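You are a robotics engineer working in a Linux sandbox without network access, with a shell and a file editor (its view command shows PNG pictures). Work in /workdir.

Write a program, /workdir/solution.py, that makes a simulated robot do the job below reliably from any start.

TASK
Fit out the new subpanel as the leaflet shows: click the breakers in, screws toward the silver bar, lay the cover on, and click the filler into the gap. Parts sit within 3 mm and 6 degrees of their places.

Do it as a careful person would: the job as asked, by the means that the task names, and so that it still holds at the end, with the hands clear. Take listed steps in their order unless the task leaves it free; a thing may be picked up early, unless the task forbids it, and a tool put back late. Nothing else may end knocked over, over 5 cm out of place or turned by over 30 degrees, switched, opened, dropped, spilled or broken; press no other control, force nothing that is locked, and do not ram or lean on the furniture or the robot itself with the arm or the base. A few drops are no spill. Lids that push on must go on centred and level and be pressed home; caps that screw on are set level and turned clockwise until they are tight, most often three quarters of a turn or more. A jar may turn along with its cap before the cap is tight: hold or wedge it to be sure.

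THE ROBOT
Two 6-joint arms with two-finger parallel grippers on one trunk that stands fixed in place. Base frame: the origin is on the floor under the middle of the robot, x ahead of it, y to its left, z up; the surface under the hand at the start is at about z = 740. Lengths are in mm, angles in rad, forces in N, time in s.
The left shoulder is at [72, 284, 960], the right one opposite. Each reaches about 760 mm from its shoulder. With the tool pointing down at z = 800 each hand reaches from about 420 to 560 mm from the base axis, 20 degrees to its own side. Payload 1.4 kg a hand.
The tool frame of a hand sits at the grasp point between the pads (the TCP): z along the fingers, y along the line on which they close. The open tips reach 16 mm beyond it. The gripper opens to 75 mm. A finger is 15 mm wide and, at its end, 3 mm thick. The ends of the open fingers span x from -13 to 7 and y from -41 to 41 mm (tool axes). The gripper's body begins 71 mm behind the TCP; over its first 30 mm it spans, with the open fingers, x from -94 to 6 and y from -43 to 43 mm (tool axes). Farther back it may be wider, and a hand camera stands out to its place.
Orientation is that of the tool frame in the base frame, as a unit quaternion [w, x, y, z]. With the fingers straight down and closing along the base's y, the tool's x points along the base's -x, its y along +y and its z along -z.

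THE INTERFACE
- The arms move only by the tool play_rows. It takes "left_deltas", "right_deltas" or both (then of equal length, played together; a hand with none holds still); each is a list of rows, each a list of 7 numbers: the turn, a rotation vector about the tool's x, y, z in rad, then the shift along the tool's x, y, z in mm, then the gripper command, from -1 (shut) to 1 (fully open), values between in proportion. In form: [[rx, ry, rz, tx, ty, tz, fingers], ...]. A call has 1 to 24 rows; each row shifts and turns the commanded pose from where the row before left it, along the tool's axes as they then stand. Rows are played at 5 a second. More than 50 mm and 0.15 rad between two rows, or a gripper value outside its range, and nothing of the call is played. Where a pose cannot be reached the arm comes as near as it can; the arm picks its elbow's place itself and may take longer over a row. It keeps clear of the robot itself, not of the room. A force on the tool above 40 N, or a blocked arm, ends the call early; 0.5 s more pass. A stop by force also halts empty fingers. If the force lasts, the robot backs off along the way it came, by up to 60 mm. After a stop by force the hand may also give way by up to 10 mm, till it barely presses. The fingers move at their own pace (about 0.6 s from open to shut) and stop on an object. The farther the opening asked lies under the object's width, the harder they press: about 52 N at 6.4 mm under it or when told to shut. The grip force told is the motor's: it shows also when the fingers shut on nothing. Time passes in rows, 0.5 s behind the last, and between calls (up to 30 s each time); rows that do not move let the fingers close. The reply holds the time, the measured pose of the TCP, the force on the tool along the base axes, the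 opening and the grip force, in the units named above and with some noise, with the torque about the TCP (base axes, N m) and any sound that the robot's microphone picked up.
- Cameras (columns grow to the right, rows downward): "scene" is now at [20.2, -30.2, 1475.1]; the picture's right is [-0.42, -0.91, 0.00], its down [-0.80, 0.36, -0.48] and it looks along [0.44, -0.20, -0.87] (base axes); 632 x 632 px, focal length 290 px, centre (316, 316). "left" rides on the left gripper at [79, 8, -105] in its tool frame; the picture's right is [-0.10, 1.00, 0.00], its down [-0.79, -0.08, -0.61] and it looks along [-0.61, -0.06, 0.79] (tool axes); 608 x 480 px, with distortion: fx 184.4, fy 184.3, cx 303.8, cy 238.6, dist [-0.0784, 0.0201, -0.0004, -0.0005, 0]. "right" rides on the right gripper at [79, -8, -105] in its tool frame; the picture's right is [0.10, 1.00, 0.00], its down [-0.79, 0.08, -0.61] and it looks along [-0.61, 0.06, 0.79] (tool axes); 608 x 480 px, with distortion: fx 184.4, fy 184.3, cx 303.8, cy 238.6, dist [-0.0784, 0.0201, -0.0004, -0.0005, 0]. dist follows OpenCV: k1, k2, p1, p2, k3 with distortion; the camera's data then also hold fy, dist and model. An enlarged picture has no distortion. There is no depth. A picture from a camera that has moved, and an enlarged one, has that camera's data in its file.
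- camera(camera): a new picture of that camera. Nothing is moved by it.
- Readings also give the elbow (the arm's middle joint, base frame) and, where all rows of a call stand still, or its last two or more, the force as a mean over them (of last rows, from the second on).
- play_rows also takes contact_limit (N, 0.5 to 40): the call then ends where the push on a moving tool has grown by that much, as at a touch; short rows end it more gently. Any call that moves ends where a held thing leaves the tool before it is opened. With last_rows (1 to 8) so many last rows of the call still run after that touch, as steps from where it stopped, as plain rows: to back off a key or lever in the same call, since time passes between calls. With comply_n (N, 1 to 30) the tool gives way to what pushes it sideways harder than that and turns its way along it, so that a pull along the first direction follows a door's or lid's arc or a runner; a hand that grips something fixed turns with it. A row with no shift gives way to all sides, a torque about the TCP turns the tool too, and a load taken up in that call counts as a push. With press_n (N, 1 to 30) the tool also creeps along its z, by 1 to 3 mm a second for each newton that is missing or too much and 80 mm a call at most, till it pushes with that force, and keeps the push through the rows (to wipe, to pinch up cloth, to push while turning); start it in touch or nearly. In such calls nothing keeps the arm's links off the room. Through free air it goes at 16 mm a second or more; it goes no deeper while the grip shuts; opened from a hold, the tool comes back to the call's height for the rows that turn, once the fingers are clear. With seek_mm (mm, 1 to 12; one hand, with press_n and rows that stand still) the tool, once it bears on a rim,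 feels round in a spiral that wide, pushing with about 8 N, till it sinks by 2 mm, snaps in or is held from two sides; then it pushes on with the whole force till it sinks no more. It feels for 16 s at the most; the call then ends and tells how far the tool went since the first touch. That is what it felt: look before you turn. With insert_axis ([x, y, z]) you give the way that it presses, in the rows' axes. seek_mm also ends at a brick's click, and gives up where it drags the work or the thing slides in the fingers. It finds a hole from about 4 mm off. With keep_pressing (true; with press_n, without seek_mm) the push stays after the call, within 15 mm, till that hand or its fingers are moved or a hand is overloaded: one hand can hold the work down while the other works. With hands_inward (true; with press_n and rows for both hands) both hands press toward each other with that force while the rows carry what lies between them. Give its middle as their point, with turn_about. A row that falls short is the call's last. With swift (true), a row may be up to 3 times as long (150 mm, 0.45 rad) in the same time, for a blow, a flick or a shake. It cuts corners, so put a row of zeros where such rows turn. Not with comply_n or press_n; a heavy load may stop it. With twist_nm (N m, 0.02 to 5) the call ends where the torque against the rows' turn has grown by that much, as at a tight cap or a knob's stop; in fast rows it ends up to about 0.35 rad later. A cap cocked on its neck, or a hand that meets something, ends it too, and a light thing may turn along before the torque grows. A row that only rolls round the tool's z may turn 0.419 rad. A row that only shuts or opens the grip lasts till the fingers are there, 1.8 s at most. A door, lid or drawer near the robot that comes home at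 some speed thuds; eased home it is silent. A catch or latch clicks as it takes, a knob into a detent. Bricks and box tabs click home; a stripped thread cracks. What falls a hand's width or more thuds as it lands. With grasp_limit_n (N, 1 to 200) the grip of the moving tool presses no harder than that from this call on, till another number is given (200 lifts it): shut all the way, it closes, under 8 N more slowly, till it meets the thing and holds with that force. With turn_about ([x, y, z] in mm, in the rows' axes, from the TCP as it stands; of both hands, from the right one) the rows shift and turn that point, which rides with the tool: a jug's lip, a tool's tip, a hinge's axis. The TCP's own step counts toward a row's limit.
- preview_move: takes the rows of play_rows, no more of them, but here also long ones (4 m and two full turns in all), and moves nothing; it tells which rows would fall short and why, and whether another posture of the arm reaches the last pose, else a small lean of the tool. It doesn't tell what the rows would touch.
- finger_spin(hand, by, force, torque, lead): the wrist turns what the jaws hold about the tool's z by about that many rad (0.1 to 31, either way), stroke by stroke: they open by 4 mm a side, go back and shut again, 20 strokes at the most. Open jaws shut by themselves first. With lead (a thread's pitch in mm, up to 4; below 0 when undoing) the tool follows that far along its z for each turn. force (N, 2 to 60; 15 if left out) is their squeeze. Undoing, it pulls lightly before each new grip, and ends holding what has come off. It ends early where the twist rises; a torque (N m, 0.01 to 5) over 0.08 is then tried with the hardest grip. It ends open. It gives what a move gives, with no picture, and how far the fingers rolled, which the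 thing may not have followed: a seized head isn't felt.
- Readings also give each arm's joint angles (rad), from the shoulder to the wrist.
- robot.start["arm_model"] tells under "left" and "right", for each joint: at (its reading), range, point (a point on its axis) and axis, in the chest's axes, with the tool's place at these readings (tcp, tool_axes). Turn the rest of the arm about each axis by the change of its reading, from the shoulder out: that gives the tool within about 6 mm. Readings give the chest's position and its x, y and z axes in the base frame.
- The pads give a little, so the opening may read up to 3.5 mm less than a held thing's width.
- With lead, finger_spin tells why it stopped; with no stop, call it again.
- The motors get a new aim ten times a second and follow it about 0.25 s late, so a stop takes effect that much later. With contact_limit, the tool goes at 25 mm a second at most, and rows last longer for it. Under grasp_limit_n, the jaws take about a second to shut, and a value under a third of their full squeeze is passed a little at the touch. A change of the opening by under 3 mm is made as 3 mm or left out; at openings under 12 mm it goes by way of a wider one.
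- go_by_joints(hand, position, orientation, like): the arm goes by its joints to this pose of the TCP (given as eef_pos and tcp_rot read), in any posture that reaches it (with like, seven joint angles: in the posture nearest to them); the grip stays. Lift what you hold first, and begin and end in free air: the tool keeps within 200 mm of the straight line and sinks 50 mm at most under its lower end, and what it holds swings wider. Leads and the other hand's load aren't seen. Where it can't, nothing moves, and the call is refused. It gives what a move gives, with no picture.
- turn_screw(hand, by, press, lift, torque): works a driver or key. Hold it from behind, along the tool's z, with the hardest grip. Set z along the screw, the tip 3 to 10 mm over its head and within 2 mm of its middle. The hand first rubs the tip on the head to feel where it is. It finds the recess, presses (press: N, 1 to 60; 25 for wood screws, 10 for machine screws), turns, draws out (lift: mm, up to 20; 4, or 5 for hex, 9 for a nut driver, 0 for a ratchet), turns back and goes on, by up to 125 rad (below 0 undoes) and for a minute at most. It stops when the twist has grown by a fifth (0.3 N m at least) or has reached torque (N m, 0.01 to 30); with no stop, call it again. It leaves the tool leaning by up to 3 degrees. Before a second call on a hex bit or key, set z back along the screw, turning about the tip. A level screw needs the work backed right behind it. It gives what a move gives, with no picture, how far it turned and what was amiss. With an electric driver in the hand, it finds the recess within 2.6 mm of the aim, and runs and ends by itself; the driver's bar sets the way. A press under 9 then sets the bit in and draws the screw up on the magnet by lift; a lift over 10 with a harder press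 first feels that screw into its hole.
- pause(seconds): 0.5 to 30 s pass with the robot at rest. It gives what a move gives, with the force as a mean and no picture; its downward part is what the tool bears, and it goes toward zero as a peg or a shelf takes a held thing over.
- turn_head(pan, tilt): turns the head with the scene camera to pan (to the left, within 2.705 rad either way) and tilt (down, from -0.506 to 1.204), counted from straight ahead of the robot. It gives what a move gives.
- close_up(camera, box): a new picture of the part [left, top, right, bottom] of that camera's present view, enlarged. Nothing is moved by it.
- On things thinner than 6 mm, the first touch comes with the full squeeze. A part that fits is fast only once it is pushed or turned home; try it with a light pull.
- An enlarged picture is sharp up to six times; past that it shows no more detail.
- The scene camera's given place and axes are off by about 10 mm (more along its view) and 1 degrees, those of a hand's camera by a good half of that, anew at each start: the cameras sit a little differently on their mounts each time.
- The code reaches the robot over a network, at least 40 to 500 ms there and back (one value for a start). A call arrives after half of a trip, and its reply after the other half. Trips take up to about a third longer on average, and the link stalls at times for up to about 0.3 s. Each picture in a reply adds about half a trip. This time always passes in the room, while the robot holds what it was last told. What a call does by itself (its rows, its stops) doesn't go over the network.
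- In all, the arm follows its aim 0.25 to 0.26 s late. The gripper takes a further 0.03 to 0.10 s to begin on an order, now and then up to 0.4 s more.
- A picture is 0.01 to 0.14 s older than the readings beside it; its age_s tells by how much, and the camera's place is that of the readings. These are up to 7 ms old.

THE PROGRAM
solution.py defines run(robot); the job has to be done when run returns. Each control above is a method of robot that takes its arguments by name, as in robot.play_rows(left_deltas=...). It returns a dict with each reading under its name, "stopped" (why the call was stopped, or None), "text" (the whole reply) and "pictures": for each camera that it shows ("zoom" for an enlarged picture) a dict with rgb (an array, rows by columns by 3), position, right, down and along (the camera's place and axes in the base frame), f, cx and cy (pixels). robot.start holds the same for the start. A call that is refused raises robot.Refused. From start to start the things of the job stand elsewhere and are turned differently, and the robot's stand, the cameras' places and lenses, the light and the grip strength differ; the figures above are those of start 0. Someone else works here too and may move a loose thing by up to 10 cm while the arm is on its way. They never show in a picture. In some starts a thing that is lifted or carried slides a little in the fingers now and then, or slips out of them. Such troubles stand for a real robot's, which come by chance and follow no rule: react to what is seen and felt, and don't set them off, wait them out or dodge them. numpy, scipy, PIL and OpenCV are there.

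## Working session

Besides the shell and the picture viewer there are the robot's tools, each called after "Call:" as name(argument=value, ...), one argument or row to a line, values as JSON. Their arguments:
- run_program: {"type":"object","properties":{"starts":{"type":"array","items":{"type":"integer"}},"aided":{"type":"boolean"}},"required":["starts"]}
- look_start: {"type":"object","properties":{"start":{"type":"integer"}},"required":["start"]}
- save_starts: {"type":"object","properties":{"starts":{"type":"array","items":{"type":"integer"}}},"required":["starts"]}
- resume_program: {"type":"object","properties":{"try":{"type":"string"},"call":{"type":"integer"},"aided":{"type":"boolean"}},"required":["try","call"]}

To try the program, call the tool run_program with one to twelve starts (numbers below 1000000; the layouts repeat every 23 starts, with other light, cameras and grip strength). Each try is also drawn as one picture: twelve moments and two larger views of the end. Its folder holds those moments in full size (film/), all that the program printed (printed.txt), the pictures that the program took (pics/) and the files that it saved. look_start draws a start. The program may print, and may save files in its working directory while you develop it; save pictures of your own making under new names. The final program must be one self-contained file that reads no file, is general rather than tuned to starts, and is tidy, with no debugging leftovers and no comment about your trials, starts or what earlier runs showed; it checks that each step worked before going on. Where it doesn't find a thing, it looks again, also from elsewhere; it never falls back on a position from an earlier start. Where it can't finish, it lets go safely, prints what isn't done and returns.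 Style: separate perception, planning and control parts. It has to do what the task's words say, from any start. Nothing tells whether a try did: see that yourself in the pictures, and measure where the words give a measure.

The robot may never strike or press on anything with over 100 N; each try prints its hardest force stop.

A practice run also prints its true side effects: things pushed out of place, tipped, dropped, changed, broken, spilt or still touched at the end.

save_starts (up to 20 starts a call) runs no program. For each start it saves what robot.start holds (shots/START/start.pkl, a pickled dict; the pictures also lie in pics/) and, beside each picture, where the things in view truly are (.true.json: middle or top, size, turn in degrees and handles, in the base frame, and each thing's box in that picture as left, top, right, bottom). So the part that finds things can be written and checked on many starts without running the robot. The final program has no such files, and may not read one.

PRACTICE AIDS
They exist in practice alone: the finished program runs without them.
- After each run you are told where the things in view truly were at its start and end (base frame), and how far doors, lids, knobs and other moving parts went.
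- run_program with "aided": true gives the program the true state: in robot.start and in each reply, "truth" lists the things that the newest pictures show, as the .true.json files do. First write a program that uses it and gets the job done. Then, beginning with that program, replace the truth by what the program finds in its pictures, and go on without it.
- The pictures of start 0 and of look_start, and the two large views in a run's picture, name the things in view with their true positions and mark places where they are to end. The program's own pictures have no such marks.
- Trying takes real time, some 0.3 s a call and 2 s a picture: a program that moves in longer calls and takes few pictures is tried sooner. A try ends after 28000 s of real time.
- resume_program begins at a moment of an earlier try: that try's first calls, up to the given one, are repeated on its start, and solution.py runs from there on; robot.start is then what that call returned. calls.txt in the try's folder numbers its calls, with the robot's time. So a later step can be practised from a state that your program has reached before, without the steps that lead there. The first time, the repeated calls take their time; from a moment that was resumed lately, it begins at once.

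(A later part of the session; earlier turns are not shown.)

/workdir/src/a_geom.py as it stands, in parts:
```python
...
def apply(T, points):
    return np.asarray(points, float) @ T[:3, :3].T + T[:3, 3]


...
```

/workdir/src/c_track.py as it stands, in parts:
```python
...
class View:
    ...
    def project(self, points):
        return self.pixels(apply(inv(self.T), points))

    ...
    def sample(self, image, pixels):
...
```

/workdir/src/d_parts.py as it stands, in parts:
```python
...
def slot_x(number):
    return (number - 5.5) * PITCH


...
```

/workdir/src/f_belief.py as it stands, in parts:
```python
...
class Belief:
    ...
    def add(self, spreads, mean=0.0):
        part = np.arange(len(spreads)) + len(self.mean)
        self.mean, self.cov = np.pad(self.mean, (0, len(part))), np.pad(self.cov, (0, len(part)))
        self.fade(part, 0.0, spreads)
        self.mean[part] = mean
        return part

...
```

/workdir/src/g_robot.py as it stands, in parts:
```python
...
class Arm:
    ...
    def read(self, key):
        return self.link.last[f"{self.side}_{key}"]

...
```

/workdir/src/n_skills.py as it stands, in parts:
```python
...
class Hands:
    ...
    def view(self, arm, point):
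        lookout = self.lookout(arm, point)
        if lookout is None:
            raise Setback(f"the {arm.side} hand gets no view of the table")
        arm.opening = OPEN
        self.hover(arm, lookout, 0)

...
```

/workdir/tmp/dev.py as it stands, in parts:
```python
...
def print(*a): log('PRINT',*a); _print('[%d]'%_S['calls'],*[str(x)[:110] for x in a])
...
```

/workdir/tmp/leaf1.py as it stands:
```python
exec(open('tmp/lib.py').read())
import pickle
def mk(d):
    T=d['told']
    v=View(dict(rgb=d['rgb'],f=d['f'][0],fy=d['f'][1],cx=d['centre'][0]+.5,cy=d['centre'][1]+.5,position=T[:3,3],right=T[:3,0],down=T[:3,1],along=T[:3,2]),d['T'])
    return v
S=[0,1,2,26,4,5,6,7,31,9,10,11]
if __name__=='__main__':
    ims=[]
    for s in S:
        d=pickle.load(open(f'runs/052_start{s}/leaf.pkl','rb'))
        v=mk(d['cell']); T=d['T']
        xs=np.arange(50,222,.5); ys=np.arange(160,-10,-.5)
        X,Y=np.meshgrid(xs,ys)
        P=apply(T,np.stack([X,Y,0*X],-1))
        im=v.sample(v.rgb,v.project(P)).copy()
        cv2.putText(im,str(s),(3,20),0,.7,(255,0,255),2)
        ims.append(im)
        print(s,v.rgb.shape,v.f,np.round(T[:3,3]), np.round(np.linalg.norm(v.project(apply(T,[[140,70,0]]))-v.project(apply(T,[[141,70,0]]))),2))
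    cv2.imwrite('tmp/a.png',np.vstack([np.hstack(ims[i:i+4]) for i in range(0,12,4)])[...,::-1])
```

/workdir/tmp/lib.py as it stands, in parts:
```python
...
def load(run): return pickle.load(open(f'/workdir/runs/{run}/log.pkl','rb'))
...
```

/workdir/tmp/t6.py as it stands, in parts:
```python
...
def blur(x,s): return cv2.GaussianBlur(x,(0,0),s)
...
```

View /workdir/tmp/a.png

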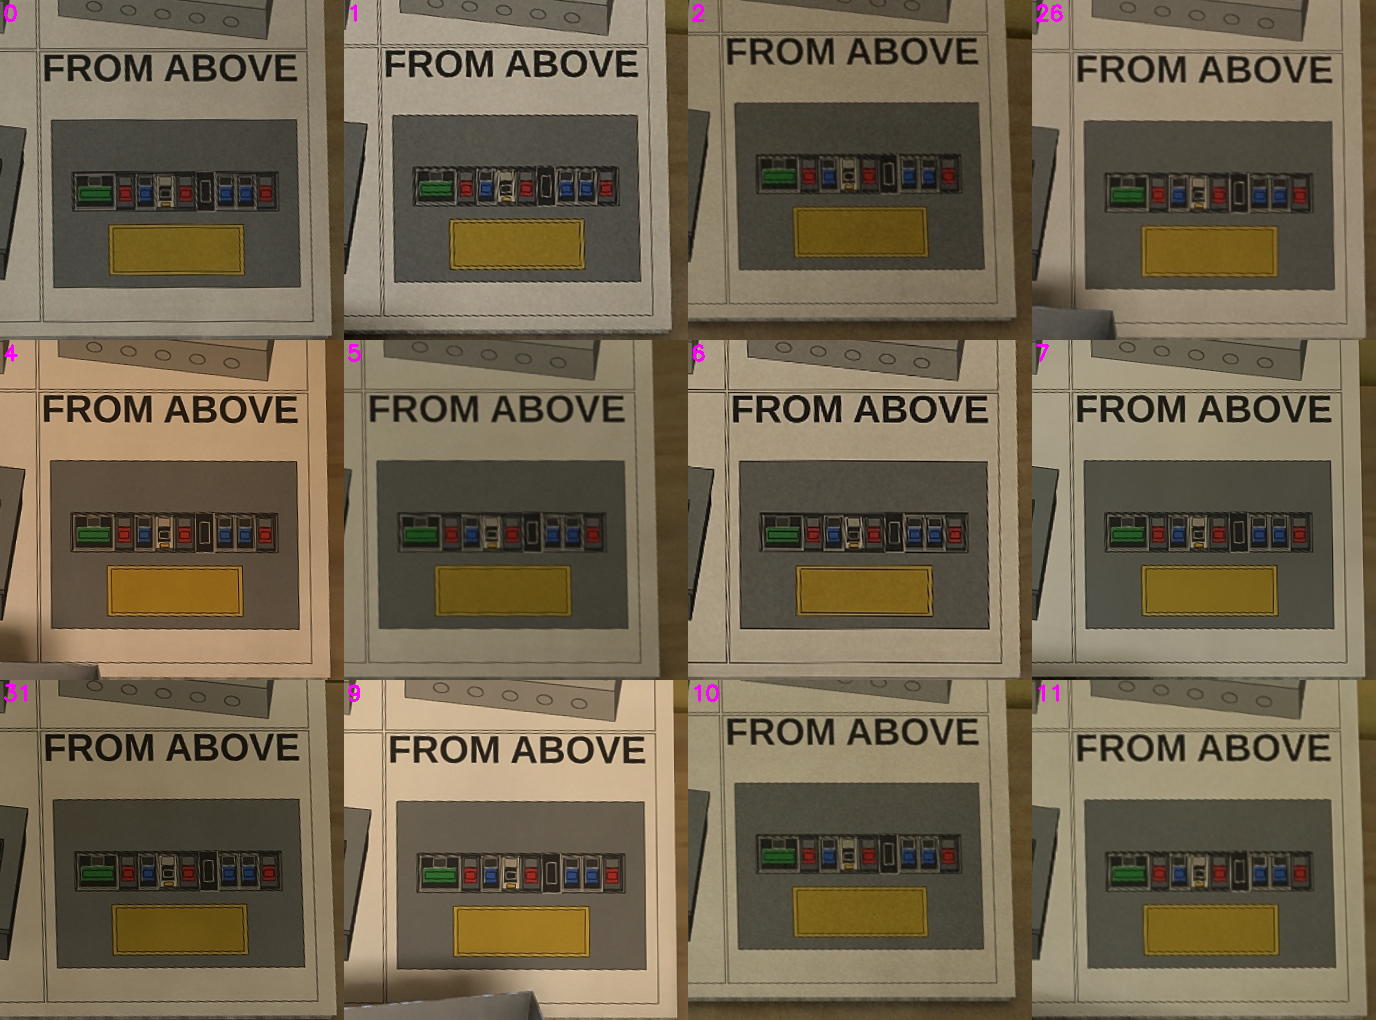

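```bash
cd /workdir && cat > tmp/leaf2.py <<'E'
__name__='x'
exec(open('tmp/leaf1.py').read())
def feats(view, sheet):
    step=0.5
    xs, ys = np.meshgrid(np.arange(50, 225, step), np.arange(-15, 125, step))
    tone = view.sample(view.tone, view.project(apply(sheet, np.stack([xs, ys, 0 * xs], -1))))
    mean=lambda im,w,h: cv2.blur(im,(int(w/step)|1,int(h/step)|1))
    yellow = tone @ np.float32([0.5, 0.5, -1])
    inner,outer=mean(yellow,67,24),mean(yellow,75,30)
    score=(inner-outer)
    r,c=np.unravel_index(score.argmax(),score.shape)
    plate=np.median(tone[r+int(42/step):r+int(52/step),c-60:c+60].reshape(-1,3),0)
    out=[]
    for n in range(1,11):
        cc=c+int(round(slot_x(n)*0.395/step)); rr=r+int(27.5/step)
        tog=mean(tone,3,3)[rr,cc]-plate
        body=mean(tone,6,14)[rr+2,cc]-plate
        out.append([tog[0]-tog[2],tog[1]-(tog[0]+tog[2])/2,body.mean()])
    return score.max(),xs[r,c],ys[r,c],np.array(out)
A=[]
for s in S:
    d=pickle.load(open(f'runs/052_start{s}/leaf.pkl','rb'))
    for k in ('cell','whole'):
        sc,x,y,f=feats(mk(d[k]),d['T'])
        print(s,k,round(float(sc),3),x,y)
        A.append(f)
A=np.array(A)
for n in range(10): print(n+1,'cell',A[0::2,n].min(0),A[0::2,n].max(0),' whole',A[1::2,n].min(0),A[1::2,n].max(0))
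E
python tmp/leaf2.py
```

```text
0 cell 0.188 138.0 35.5
0 whole 0.181 138.0 35.5
1 cell 0.189 136.0 38.0
1 whole 0.185 136.5 38.0
2 cell 0.187 136.0 44.0
2 whole 0.182 136.0 44.0
26 cell 0.189 138.5 34.5
26 whole 0.183 138.5 34.5
4 cell 0.189 137.0 35.0
4 whole 0.181 137.0 35.0
5 cell 0.188 129.5 35.0
5 whole 0.18 129.5 35.0
6 cell 0.178 137.5 35.0
6 whole 0.179 137.5 35.0
7 cell 0.19 138.5 35.0
7 whole 0.182 138.5 35.0
31 cell 0.182 139.5 35.5
31 whole 0.173 139.5 35.5
9 cell 0.19 138.5 34.5
9 whole 0.182 138.5 34.5
10 cell 0.197 136.0 44.5
10 whole 0.188 136.0 44.5
11 cell 0.188 139.5 35.5
11 whole 0.186 139.0 35.0
1 cell [-0.17  0.5  -0.47] [-0.12  0.57 -0.34]  whole [-0.19  0.5  -0.48] [-0.12  0.57 -0.32]
2 cell [-0.15  0.46 -0.51] [-0.11  0.52 -0.38]  whole [-0.16  0.45 -0.53] [-0.09  0.52 -0.37]
3 cell [ 0.79 -0.44 -0.3 ] [ 0.9  -0.38 -0.23]  whole [ 0.74 -0.43 -0.31] [ 0.87 -0.38 -0.2 ]
4 cell [-0.83 -0.09 -0.41] [-0.74 -0.07 -0.29]  whole [-0.79 -0.09 -0.4 ] [-0.72 -0.07 -0.26]
5 cell [ 0.02 -0.01 -0.25] [ 0.06  0.01 -0.06]  whole [ 0.05 -0.02 -0.25] [ 0.12  0.01 -0.03]
6 cell [ 0.8  -0.44 -0.33] [ 0.92 -0.38 -0.26]  whole [ 0.76 -0.43 -0.32] [ 0.88 -0.38 -0.24]
7 cell [-0.02 -0.02 -0.55] [ 0.01 -0.01 -0.4 ]  whole [-0.01 -0.03 -0.58] [ 0.03  0.01 -0.39]
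8 cell [-0.83 -0.09 -0.39] [-0.75 -0.07 -0.32]  whole [-0.8  -0.09 -0.4 ] [-0.73 -0.07 -0.3 ]
9 cell [-0.83 -0.09 -0.41] [-0.73 -0.07 -0.35]  whole [-0.8  -0.09 -0.43] [-0.7  -0.07 -0.3 ]
10 cell [ 0.78 -0.43 -0.33] [ 0.93 -0.37 -0.28]  whole [ 0.75 -0.42 -0.33] [ 0.91 -0.36 -0.28]
```

```bash
cd /workdir && grep -n "LEAFLET\|GAP_SLOT\|FILLER_SEAT" src/*.py tmp/dev.py && cat src/h_eyes.py && cat src/f_belief.py
```

```text
src/d_parts.py:8:LEAFLET = {1.5: "double", 3: "twenty", 4: "fifteen", 5: "ground fault", 6: "twenty",
src/d_parts.py:10:GAP_SLOT = 7
src/m_site.py:8:FILLER_SEAT = pose(None, [slot_x(GAP_SLOT), SLOT_LINE + 0.25, 71.3])
src/m_site.py:23:        breakers = [Breaker(belief, kind, double if kind == "double" else single) for kind in LEAFLET.values()]
src/m_site.py:54:        return [slot for slot in LEAFLET if self.taken(breaker_seat(slot))]
src/m_site.py:126:        seats = [(kind, breaker_seat(slot)) for slot, kind in LEAFLET.items()] + [("cover", COVER_SEAT), ("filler", FILLER_SEAT)]
src/m_site.py:146:                part, T = self.loose(LEAFLET[slot])[0], self.panel.T @ breaker_seat(slot)
src/m_site.py:151:        return min(sorted(LEAFLET), sorted(LEAFLET, reverse=True), key=cost)
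src/o_job.py:236:        self.fit(LEAFLET[slot], breaker_seat(slot), stages)
src/o_job.py:250:        self.fit("filler", FILLER_SEAT, [(0, 52), (0, 24), (0, 13), (0, 0)])
src/o_job.py:269:        if len(site.filled()) == len(LEAFLET) and self.attempt(self.lay_cover) and self.attempt(self.fit_filler):
# ======================================================================================
# Perception: keeping track of things
# ======================================================================================

RESTING = np.r_[0.3, 0.3, 0.4, np.radians([0.3, 0.3, 0.3])]
NO_SOLIDS = np.zeros((0, 6, 4))


def zoom_box(lens, local, least):
    """The part of a picture that holds some points given in the camera's frame."""
    size = np.array([lens.width, lens.height], float)
    pixels = np.clip(lens.pixels(local[local[:, 2] > 0.35 * np.linalg.norm(local, axis=1)]), 0, size)
    if not len(pixels):
        return None
    share = np.clip((np.ptp(pixels, axis=0) / size).max(), least, 0.9)
    middle = np.clip((pixels.min(0) + pixels.max(0)) / 2, share * size / 2, (1 - share / 2) * size)
    return [*(middle - share * size / 2), *(middle + share * size / 2)]


def padded(points, margin):
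    return (points[:, None] + margin * np.concatenate([np.eye(3), -np.eye(3)])).reshape(-1, 3)


def calibrate_mount(arm):
    """Find the camera's true place on the hand from the outline of the fingers."""
    view = arm.snapshot([204, 170, 404, 328])
    view.T, outline = arm.mount_told, finger_outline(arm.read("finger_gap"))
    depths = [pose(None, view.T[:3, 2] * d) for d in range(-18, 19, 3)]
    fit = max((fit_shape(view, outline, T, freedom(6, 0.4), (8, 4, 3), pivot=view.T[:3, 3], prior=np.eye(4))
               for _, T in EdgeMaps(view, 3).best_shifts(outline, depths, 80)[:4]), key=lambda f: f.score)
    if fit.score > 0.6:
        arm.mount = inv(fit.T) @ arm.mount_told
    return fit.score > 0.6


class Eyes:
    """Keeps the belief about the things in step with what the cameras see."""

    def __init__(self, belief, things):
        self.belief, self.things = belief, things
        self.rng = np.random.default_rng(0)

    def screens(self, sensor, view, but):
        """Solids that may hide a thing from a camera."""
        solids = [sensor.screens(view, but)]
        for thing in self.things:
            if thing is not but and thing.anchor is not None:
                solids.append(moved_solids(thing.shape.solids, thing.T, 1.0))
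        return np.concatenate(solids)

    def is_free(self, point):
        """Whether a point of the table lies outside the footprints of all known things."""
        return all(cv2.pointPolygonTest(cv2.convexHull(t.corners[:, :2].astype(np.float32)), point[:2].tolist(), True) < -6
                   for t in self.things if t.anchor is not None)

    def shoot(self, arm, points, margin):
        camera = arm.pose() @ arm.mount
        return arm.snapshot(zoom_box(arm.lens, apply(inv(camera), padded(points, margin)), 0.25))

    def doubt(self, sensor, thing):
        return np.linalg.norm(self.belief.relation(sensor, thing, RESTING)[1][:, :3], 2)

    def best_fit(self, view, shape, T, spread, pivot, solids, slides=()):
        """The best fit within the spread round a pose; slides are tried along a shape that repeats in x."""
        refine = lambda start, reaches: fit_shape(view, shape, start, spread, reaches, solids, pivot, T)
        span = 3.5 * np.linalg.norm(spread[:, :3], 2) * view.f[0] / np.linalg.norm(pivot - view.T[:3, 3])
        starts = [T]
        if span > 8:
            trials = [T] + [nudged(T, x @ spread, pivot) for x in self.rng.normal(size=(24 if span < 60 else 60, 6))]
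            starts += [found for _, found in EdgeMaps(view, 3).best_shifts(shape, trials, min(span, 150), solids)[:3]]
        fits = [refine(start, (8, 4, 3)) for start in starts]
        fit = max((f for f in fits if f.sought > 0.35 * max(g.sought for g in fits)), key=lambda f: f.merit)
        if len(slides) and fit.score:
            poses = [shifted(fit.T, fit.T[:3, 0] * d) for d in slides]
            best = poses[Edges(view, shape, fit.T, 0, solids).ratings(poses).argmax()]
            fit = max(fit, refine(best, (3, 2)), key=lambda f: f.merit)
        return fit

    def look(self, sensor, thing, view=None, least=0.4):
        """Find a resting thing near where it is expected. Gives the picture, or None if it is not there."""
        if view is None:
            view = self.shoot(sensor, thing.corners, 20 + 2.5 * self.doubt(sensor, thing))
        solids = self.screens(sensor, view, thing)
        slides = np.arange(-30, 30.1, 0.75) if thing.kind == "panel" else ()
        for last in (False, True):
            H, spread = self.belief.relation(sensor, thing, RESTING)
            fit = self.best_fit(view, thing.shape, thing.T, spread, thing.middle, solids, slides)
            if last or fit.merit < 0.2 or not thing.reconsider(view, fit, solids):
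                break
        if fit.merit < least:
            return None
        self.belief.absorb(H, spread, fit.step, fit.information)
        sensor.aim(view)
        thing.examine(view, self.screens(sensor, view, thing))
        return view

    def choose(self, arm, thing, finds):
        """Of some (worth, pose) finds at one spot, put a thing at the one that a hand's camera bears out best."""
        view = self.shoot(arm, apply(finds[0][1], thing.shape.corners), 45)
        solids, totals = self.screens(arm, view, thing), []
        for worth, T in finds:
            thing.put(T, 8, 5, astray=True)
            fit = self.best_fit(view, thing.shape, T, self.belief.relation(arm, thing, RESTING)[1], thing.middle, solids)
            totals.append(worth + fit.merit + fit.found)
        T = finds[int(np.argmax(totals))][1]
        level = levelled(thing.shape, T)
        thing.put(T if level is None else level, 8, 5, astray=level is None)
        thing.forget()
        return view if max(totals) > 2.0 else None

    def look_in_hand(self, arm, view=None, doubt=1.0):
        """Find how the load sits between the fingers."""
        shape = arm.load.shape
        if view is None:
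            view = self.shoot(arm, apply(arm.pose() @ arm.hold, shape.corners), 15)
        spread = freedom((2 * doubt, 0.4, 2 * doubt), (1, 3 * doubt, 1), view.tool[:3, :3])
        fit = self.best_fit(view, shape, view.tool @ arm.hold, spread, apply(view.tool, PAD),
                            self.screens(arm, view, arm.load))
        if fit.merit < 0.35:
            return None
        arm.hold = inv(view.tool) @ fit.T
        return view
# ======================================================================================
# Perception: what is believed about the places of things and the errors of the readings
# ======================================================================================

class Belief:
    """One Gaussian over all unknowns; each owner keeps the indices of its own."""

    def __init__(self):
        self.mean, self.cov = np.zeros(0), np.zeros((0, 0))

    def add(self, spreads, mean=0.0):
        part = np.arange(len(spreads)) + len(self.mean)
        self.mean, self.cov = np.pad(self.mean, (0, len(part))), np.pad(self.cov, (0, len(part)))
        self.fade(part, 0.0, spreads)
        self.mean[part] = mean
        return part

    def fade(self, part, keep, spreads):
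        """Keep only a share of what was known about some unknowns."""
        self.mean[part] *= keep
        self.cov[part] *= keep
        self.cov[:, part] *= keep
        self.cov[part, part] += (1 - keep ** 2) * np.square(spreads)

    def relation(self, sensor, thing, noise):
        """How the thing's pose as seen by the sensor depends on the unknowns, and its freedom."""
        H = np.zeros((6, len(self.mean)))
        H[:, sensor.part] = -sensor.errors(thing.middle)
        H[:, thing.part] = np.eye(6)
        return H, np.linalg.cholesky(H @ self.cov @ H.T + np.diag(np.square(noise))).T

    def absorb(self, H, spread, step, information):
        """Take in a fit that was made with the freedom that relation gave."""
        gain = self.cov @ H.T @ np.linalg.inv(spread)
        self.mean += gain @ step
        self.cov -= gain @ (np.eye(6) - np.linalg.inv(information)) @ gain.T


class Thing:
    """Something that rests level on the table, or else lies astray in any pose. Its place is unknown until it is put."""

    def __init__(self, belief, kind, shape):
        self.belief, self.kind, self.shape = belief, kind, shape
        self.part, self.anchor, self.lost_near, self.astray = belief.add(np.zeros(6)), None, None, False

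    def spreads(self, shift, turn):
        return np.repeat([shift, np.radians(turn)], 3) * (1 if self.astray else np.array([1, 1, 0, 0, 0, 1]))

    def put(self, T, shift=20.0, turn=8.0, astray=False):
        self.anchor, self.astray = T, astray
        self.belief.fade(self.part, 0.0, self.spreads(shift, turn))

    def lose(self, near=None):
        self.anchor, self.lost_near = None, self.lost_near if near is None else near

    def loosen(self, shift, turn):
        self.belief.cov[self.part, self.part] += self.spreads(shift, turn) ** 2

    @property
    def T(self):
        return nudged(self.anchor, self.belief.mean[self.part], apply(self.anchor, self.shape.middle))

    @property
    def middle(self):
        return apply(self.T, self.shape.middle)

    @property
    def corners(self):
        return apply(self.T, self.shape.corners)

    def forget(self):
        """Drop what was learnt by reconsider and examine."""

    def reconsider(self, view, fit, solids):
        """Change over to a look-alike pose if that suits the pictures better. Gives whether it did."""
        return False

    def examine(self, view, solids):
        """Learn from a picture what its outline does not tell."""


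class Filler(Thing):
    """It is so small and dark that only a close view tells on which of its sides it lies."""

    def reconsider(self, view, fit, solids):
        if self.astray or np.linalg.norm(self.middle - view.T[:3, 3]) > 550:
            return False
        maps, best = EdgeMaps(view, 3), (fit.quality + 0.03, self.T)
        for R, turn in itertools.product(FILLER_RESTS, (-90, 90)):
            T = resting(self.shape, rot_z(heading(self.T[:3, 1]) + turn) @ R, self.middle)
            for _, start in maps.best_shifts(self.shape, [fit.T @ inv(self.T) @ T], 45, solids):
                quality = fit_shape(view, self.shape, start, freedom(5, (1, 1, 3)), (8, 4, 3), solids).quality
                best = max(best, (quality, T), key=lambda entry: entry[0])
        if best[1][2, :3] @ self.T[2, :3] > 0.95:
            return False
        self.put(best[1], 6, 4)
        return True


def best_twin(view, shape, T, solids, level=True):
    """Of the turns that leave a breaker's body in place but not its nose, the one that fits best, and its score."""
    body, lowest = shape.blocks[0], lambda P: apply(P, shape.corners)[:, 2].min()
    turns = [rot_x(180)] + ([rot_y(90), rot_y(-90)] if body.half[0] > 20 else [])
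    twins = [pose(R, body.middle - R @ body.middle) for R in turns]
    return max([(twin, fit_shape(view, shape, T @ twin, freedom(1, 1), (4, 3), solids).score) for twin in twins
                if not level or lowest(T @ twin) > lowest(T) - 3], key=lambda entry: entry[1], default=(None, 0.0))


class Breaker(Thing):
    """Its colours tell its kind. Its two ends look alike but for the toggle, which sits nearer to the screw."""

    def __init__(self, belief, kind, shape):
        super().__init__(belief, kind, shape)
        self.forget()

    def forget(self):
        self.sure_of_nose, self.sure_of_ends, self.misfits = 0.02, 0.0, dict.fromkeys(COLOURS, 0.0)

    def reconsider(self, view, fit, solids):
        twin, score = best_twin(view, self.shape, fit.T, solids, not self.astray)
        self.sure_of_nose = min(self.sure_of_nose + fit.score - score, 0.4)
        if self.sure_of_nose >= 0:
            return False
        self.anchor = self.anchor @ twin
        self.forget()
        return True

    def examine(self, view, solids):
        self.sure_of_ends += read_toggle(view, self.shape, self.T, solids)[1]
        if self.sure_of_ends < 0:
            self.anchor, self.sure_of_ends = self.anchor @ HALF_TURN, -self.sure_of_ends
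        if not self.astray:
            for kind, misfit in colour_misfits(view, self.shape, self.T, solids).items():
                self.misfits[kind] += misfit
```

```bash
cd /workdir && cat > tmp/leaf3.py <<'E'
__name__='x'
exec(open('tmp/leaf1.py').read())
def drawn_slots(view, sheet):
    xs, ys = np.meshgrid(np.arange(60, 215, 0.5), np.arange(10, 115, 0.5))
    tone = view.sample(view.tone, view.project(apply(sheet, np.stack([xs, ys, 0 * xs], -1))))
    yellow = tone @ np.float32([0.5, 0.5, -1])
    label = (cv2.blur(yellow, (135, 49)) - cv2.blur(yellow, (151, 61)))[:100, 100:-100]
    row, column = np.add(np.unravel_index(label.argmax(), label.shape), (0, 100))
    tone -= np.median(tone[row + 84:row + 104, column - 60:column + 60], (0, 1))
    slots = []
    for x in column + np.round(0.79 * slot_x(np.arange(1, 11))).astype(int):
        red, green, blue = tone[row + 52:row + 59, x - 3:x + 4].mean((0, 1))
        slots.append([red - blue, green - (red + blue) / 2, np.percentile(tone[row + 43:row + 72, x - 6:x + 7].mean(2), 85)])
    return np.array(slots)
A=[]
for s in S:
    d=pickle.load(open(f'runs/052_start{s}/leaf.pkl','rb'))
    for k in ('cell','whole'):
        A.append(drawn_slots(mk(d[k]),d['T']))
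A=np.array(A)
for n in range(10): print(n+1,'cell',A[0::2,n].min(0),A[0::2,n].max(0),' whole',A[1::2,n].min(0),A[1::2,n].max(0))
E
python tmp/leaf3.py; cat src/n_skills.py | sed -n 1,110p
```

```text
1 cell [-0.17  0.5  -0.29] [-0.12  0.57 -0.2 ]  whole [-0.19  0.5  -0.29] [-0.12  0.57 -0.19]
2 cell [-0.15  0.46 -0.29] [-0.11  0.52 -0.23]  whole [-0.16  0.45 -0.31] [-0.09  0.52 -0.22]
3 cell [ 0.79 -0.44 -0.12] [ 0.9  -0.38 -0.05]  whole [ 0.74 -0.43 -0.14] [ 0.87 -0.38 -0.07]
4 cell [-0.83 -0.09 -0.2 ] [-0.74 -0.07 -0.12]  whole [-0.79 -0.09 -0.22] [-0.72 -0.07 -0.11]
5 cell [ 0.02 -0.01  0.18] [0.06 0.01 0.25]  whole [ 0.05 -0.02  0.16] [0.12 0.01 0.23]
6 cell [ 0.8  -0.44 -0.13] [ 0.92 -0.38 -0.07]  whole [ 0.76 -0.43 -0.14] [ 0.88 -0.38 -0.11]
7 cell [-0.02 -0.02 -0.35] [ 0.01 -0.01 -0.19]  whole [-0.01 -0.03 -0.38] [ 0.03  0.01 -0.19]
8 cell [-0.83 -0.09 -0.2 ] [-0.75 -0.07 -0.13]  whole [-0.8  -0.09 -0.23] [-0.73 -0.07 -0.14]
9 cell [-0.83 -0.09 -0.22] [-0.73 -0.07 -0.15]  whole [-0.8  -0.09 -0.26] [-0.7  -0.07 -0.14]
10 cell [ 0.78 -0.43 -0.17] [ 0.93 -0.37 -0.08]  whole [ 0.75 -0.42 -0.18] [ 0.91 -0.36 -0.11]
# ======================================================================================
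# Control: what the hands do. Each skill ends in free air, also when it fails.
# ======================================================================================

class Hands:
    def __init__(self, link, site, eyes):
        self.link, self.site, self.eyes, self.arms = link, site, eyes, site.arms
        self.rng, self.parked = np.random.default_rng(0), {}

    def holder(self):
        return next((arm for arm in self.arms if arm.load is not None), None)

    def travel(self, arm, goal, onward=()):
        """Go round everything to a pose, and straight on from there."""
        spheres = hand_spheres(max(arm.opening, arm.read("finger_gap")))
        if arm.load is not None:
            body = filled(arm.load.shape)
            spheres = np.concatenate([spheres, np.column_stack([apply(arm.hold, body[:, :3]), body[:, 3]])])
        self.parked.pop(arm, None)
        for detours in range(3):
            path = find_path(arm, self.site.obstacles(), spheres, goal, self.rng, 2 * detours)
            if path is None:
                break
            for k in range(0, len(path), 12):
                arm.follow(path[k:k + 12])
            if gap(arm.pose(), goal)[0] < 35:
                arm.settle(goal, 2.5, 1.5)
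                return arm.follow(onward, 12)
        raise Setback(f"no free way for the {arm.side} hand")

    def park(self, arm, swing=80.0):
        if self.parked.get(arm) != swing:
            R = rot_z(swing if arm.side == "left" else -swing)
            self.travel(arm, pose(R @ DOWN, arm.kin.base * [1, 1, 0] + R @ [240, 0, 1000]))
            self.parked[arm] = swing

    def make_way(self, arm):
        for other in self.arms:
            if other is not arm and other not in self.parked:
                self.park(other)

    def highest(self, arm, T, height):
        """The pose as high over T as the arm gets, up to a height."""
        poses = np.array([raised(T, h) for h in np.linspace(height, 0, 7)])
        _, reach, turn, _ = arm.solve(poses)
        return poses[np.argmax((reach > 3) & (turn > 0.04))]

    def hover(self, arm, T, height):
        self.make_way(arm)
        self.travel(arm, self.highest(arm, T, height))

    def lookout(self, arm, point):
        """A pose from which the hand's camera has a point of the table in sight, clear of the fingers; or None."""
        turns = [rot_z(heading(point - arm.kin.base)) @ rot_y(-tilt) @ DOWN for tilt in range(0, 61, 10)]
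        poses = np.array([pose(R, point - R @ (arm.mount[:3, 3] + distance * unit([-0.15, 0, 1])))
                          for distance in range(320, 900, 60) for R in turns])
        _, reach, turn, _ = arm.solve(poses)
        good = (reach > 10) & (turn > 0.25) & (self.site.obstacles().room(poses, hand_spheres(OPEN), cap=60) > 50)
        return poses[good.argmax()] if good.any() else None

    def view(self, arm, point):
        lookout = self.lookout(arm, point)
        if lookout is None:
            raise Setback(f"the {arm.side} hand gets no view of the table")
        arm.opening = OPEN
        self.hover(arm, lookout, 0)

    def find(self, arm, thing, view=None):
        view = self.eyes.look(arm, thing, view)
        if view is None:
            if thing is not self.site.panel and thing is not self.site.cover:
                thing.lose(thing.middle)
            raise Setback(f"the {thing.kind} is not where it was")
        return view

    def find_load(self, arm, view=None):
        if self.eyes.look_in_hand(arm, view) is None:
            arm.still(3)
            if self.eyes.look_in_hand(arm, None, 4.0) is None:
                raise Setback(f"cannot make out how the {arm.load.kind} sits in the hand")

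    def calibrate(self, arm):
        """Learn the camera's place on the hand and the arm's errors, by looking at the panel."""
        found = False
        for offset in ([-80, 60, 0], [40, -60, 0]):
            self.view(arm, self.site.panel.middle + offset)
            found = found or calibrate_mount(arm)
            self.find(arm, self.site.panel)

    def close_in(self, arm, tool, grasp):
        """Bring the open fingers the last bit of the way to tool(), and shut them."""
        arm.settle(tool(16), 1.0, 1.0)
        if arm.follow([tool()], 5, contact_limit=20):
            raise Setback("the fingers met something on the way in")
        arm.settle(tool())
        arm.set_opening(0)
        if not grasp.narrowest < arm.read("finger_gap") < grasp.width + 1.5:
            raise Setback("the fingers missed their hold")

    def pick(self, arm, part, grasp):
        """Pick a part up, unless a closer look shows that the grasp does not suit."""
        tool = lambda back=0.0: backed(part.T @ grasp.T, back)
        arm.opening, planned = grasp.opening, part.T
        suits = lambda: gap(planned, part.T)[1] < 45 and workable(arm, self.site.obstacles_beside(part), tool(), arm.opening)
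        self.hover(arm, tool(BACK_OFF), 50)
        part.loosen(5, 4)
        self.find(arm, part)
        if not suits():
            return
        self.travel(arm, tool(BACK_OFF), [tool(16)])
```

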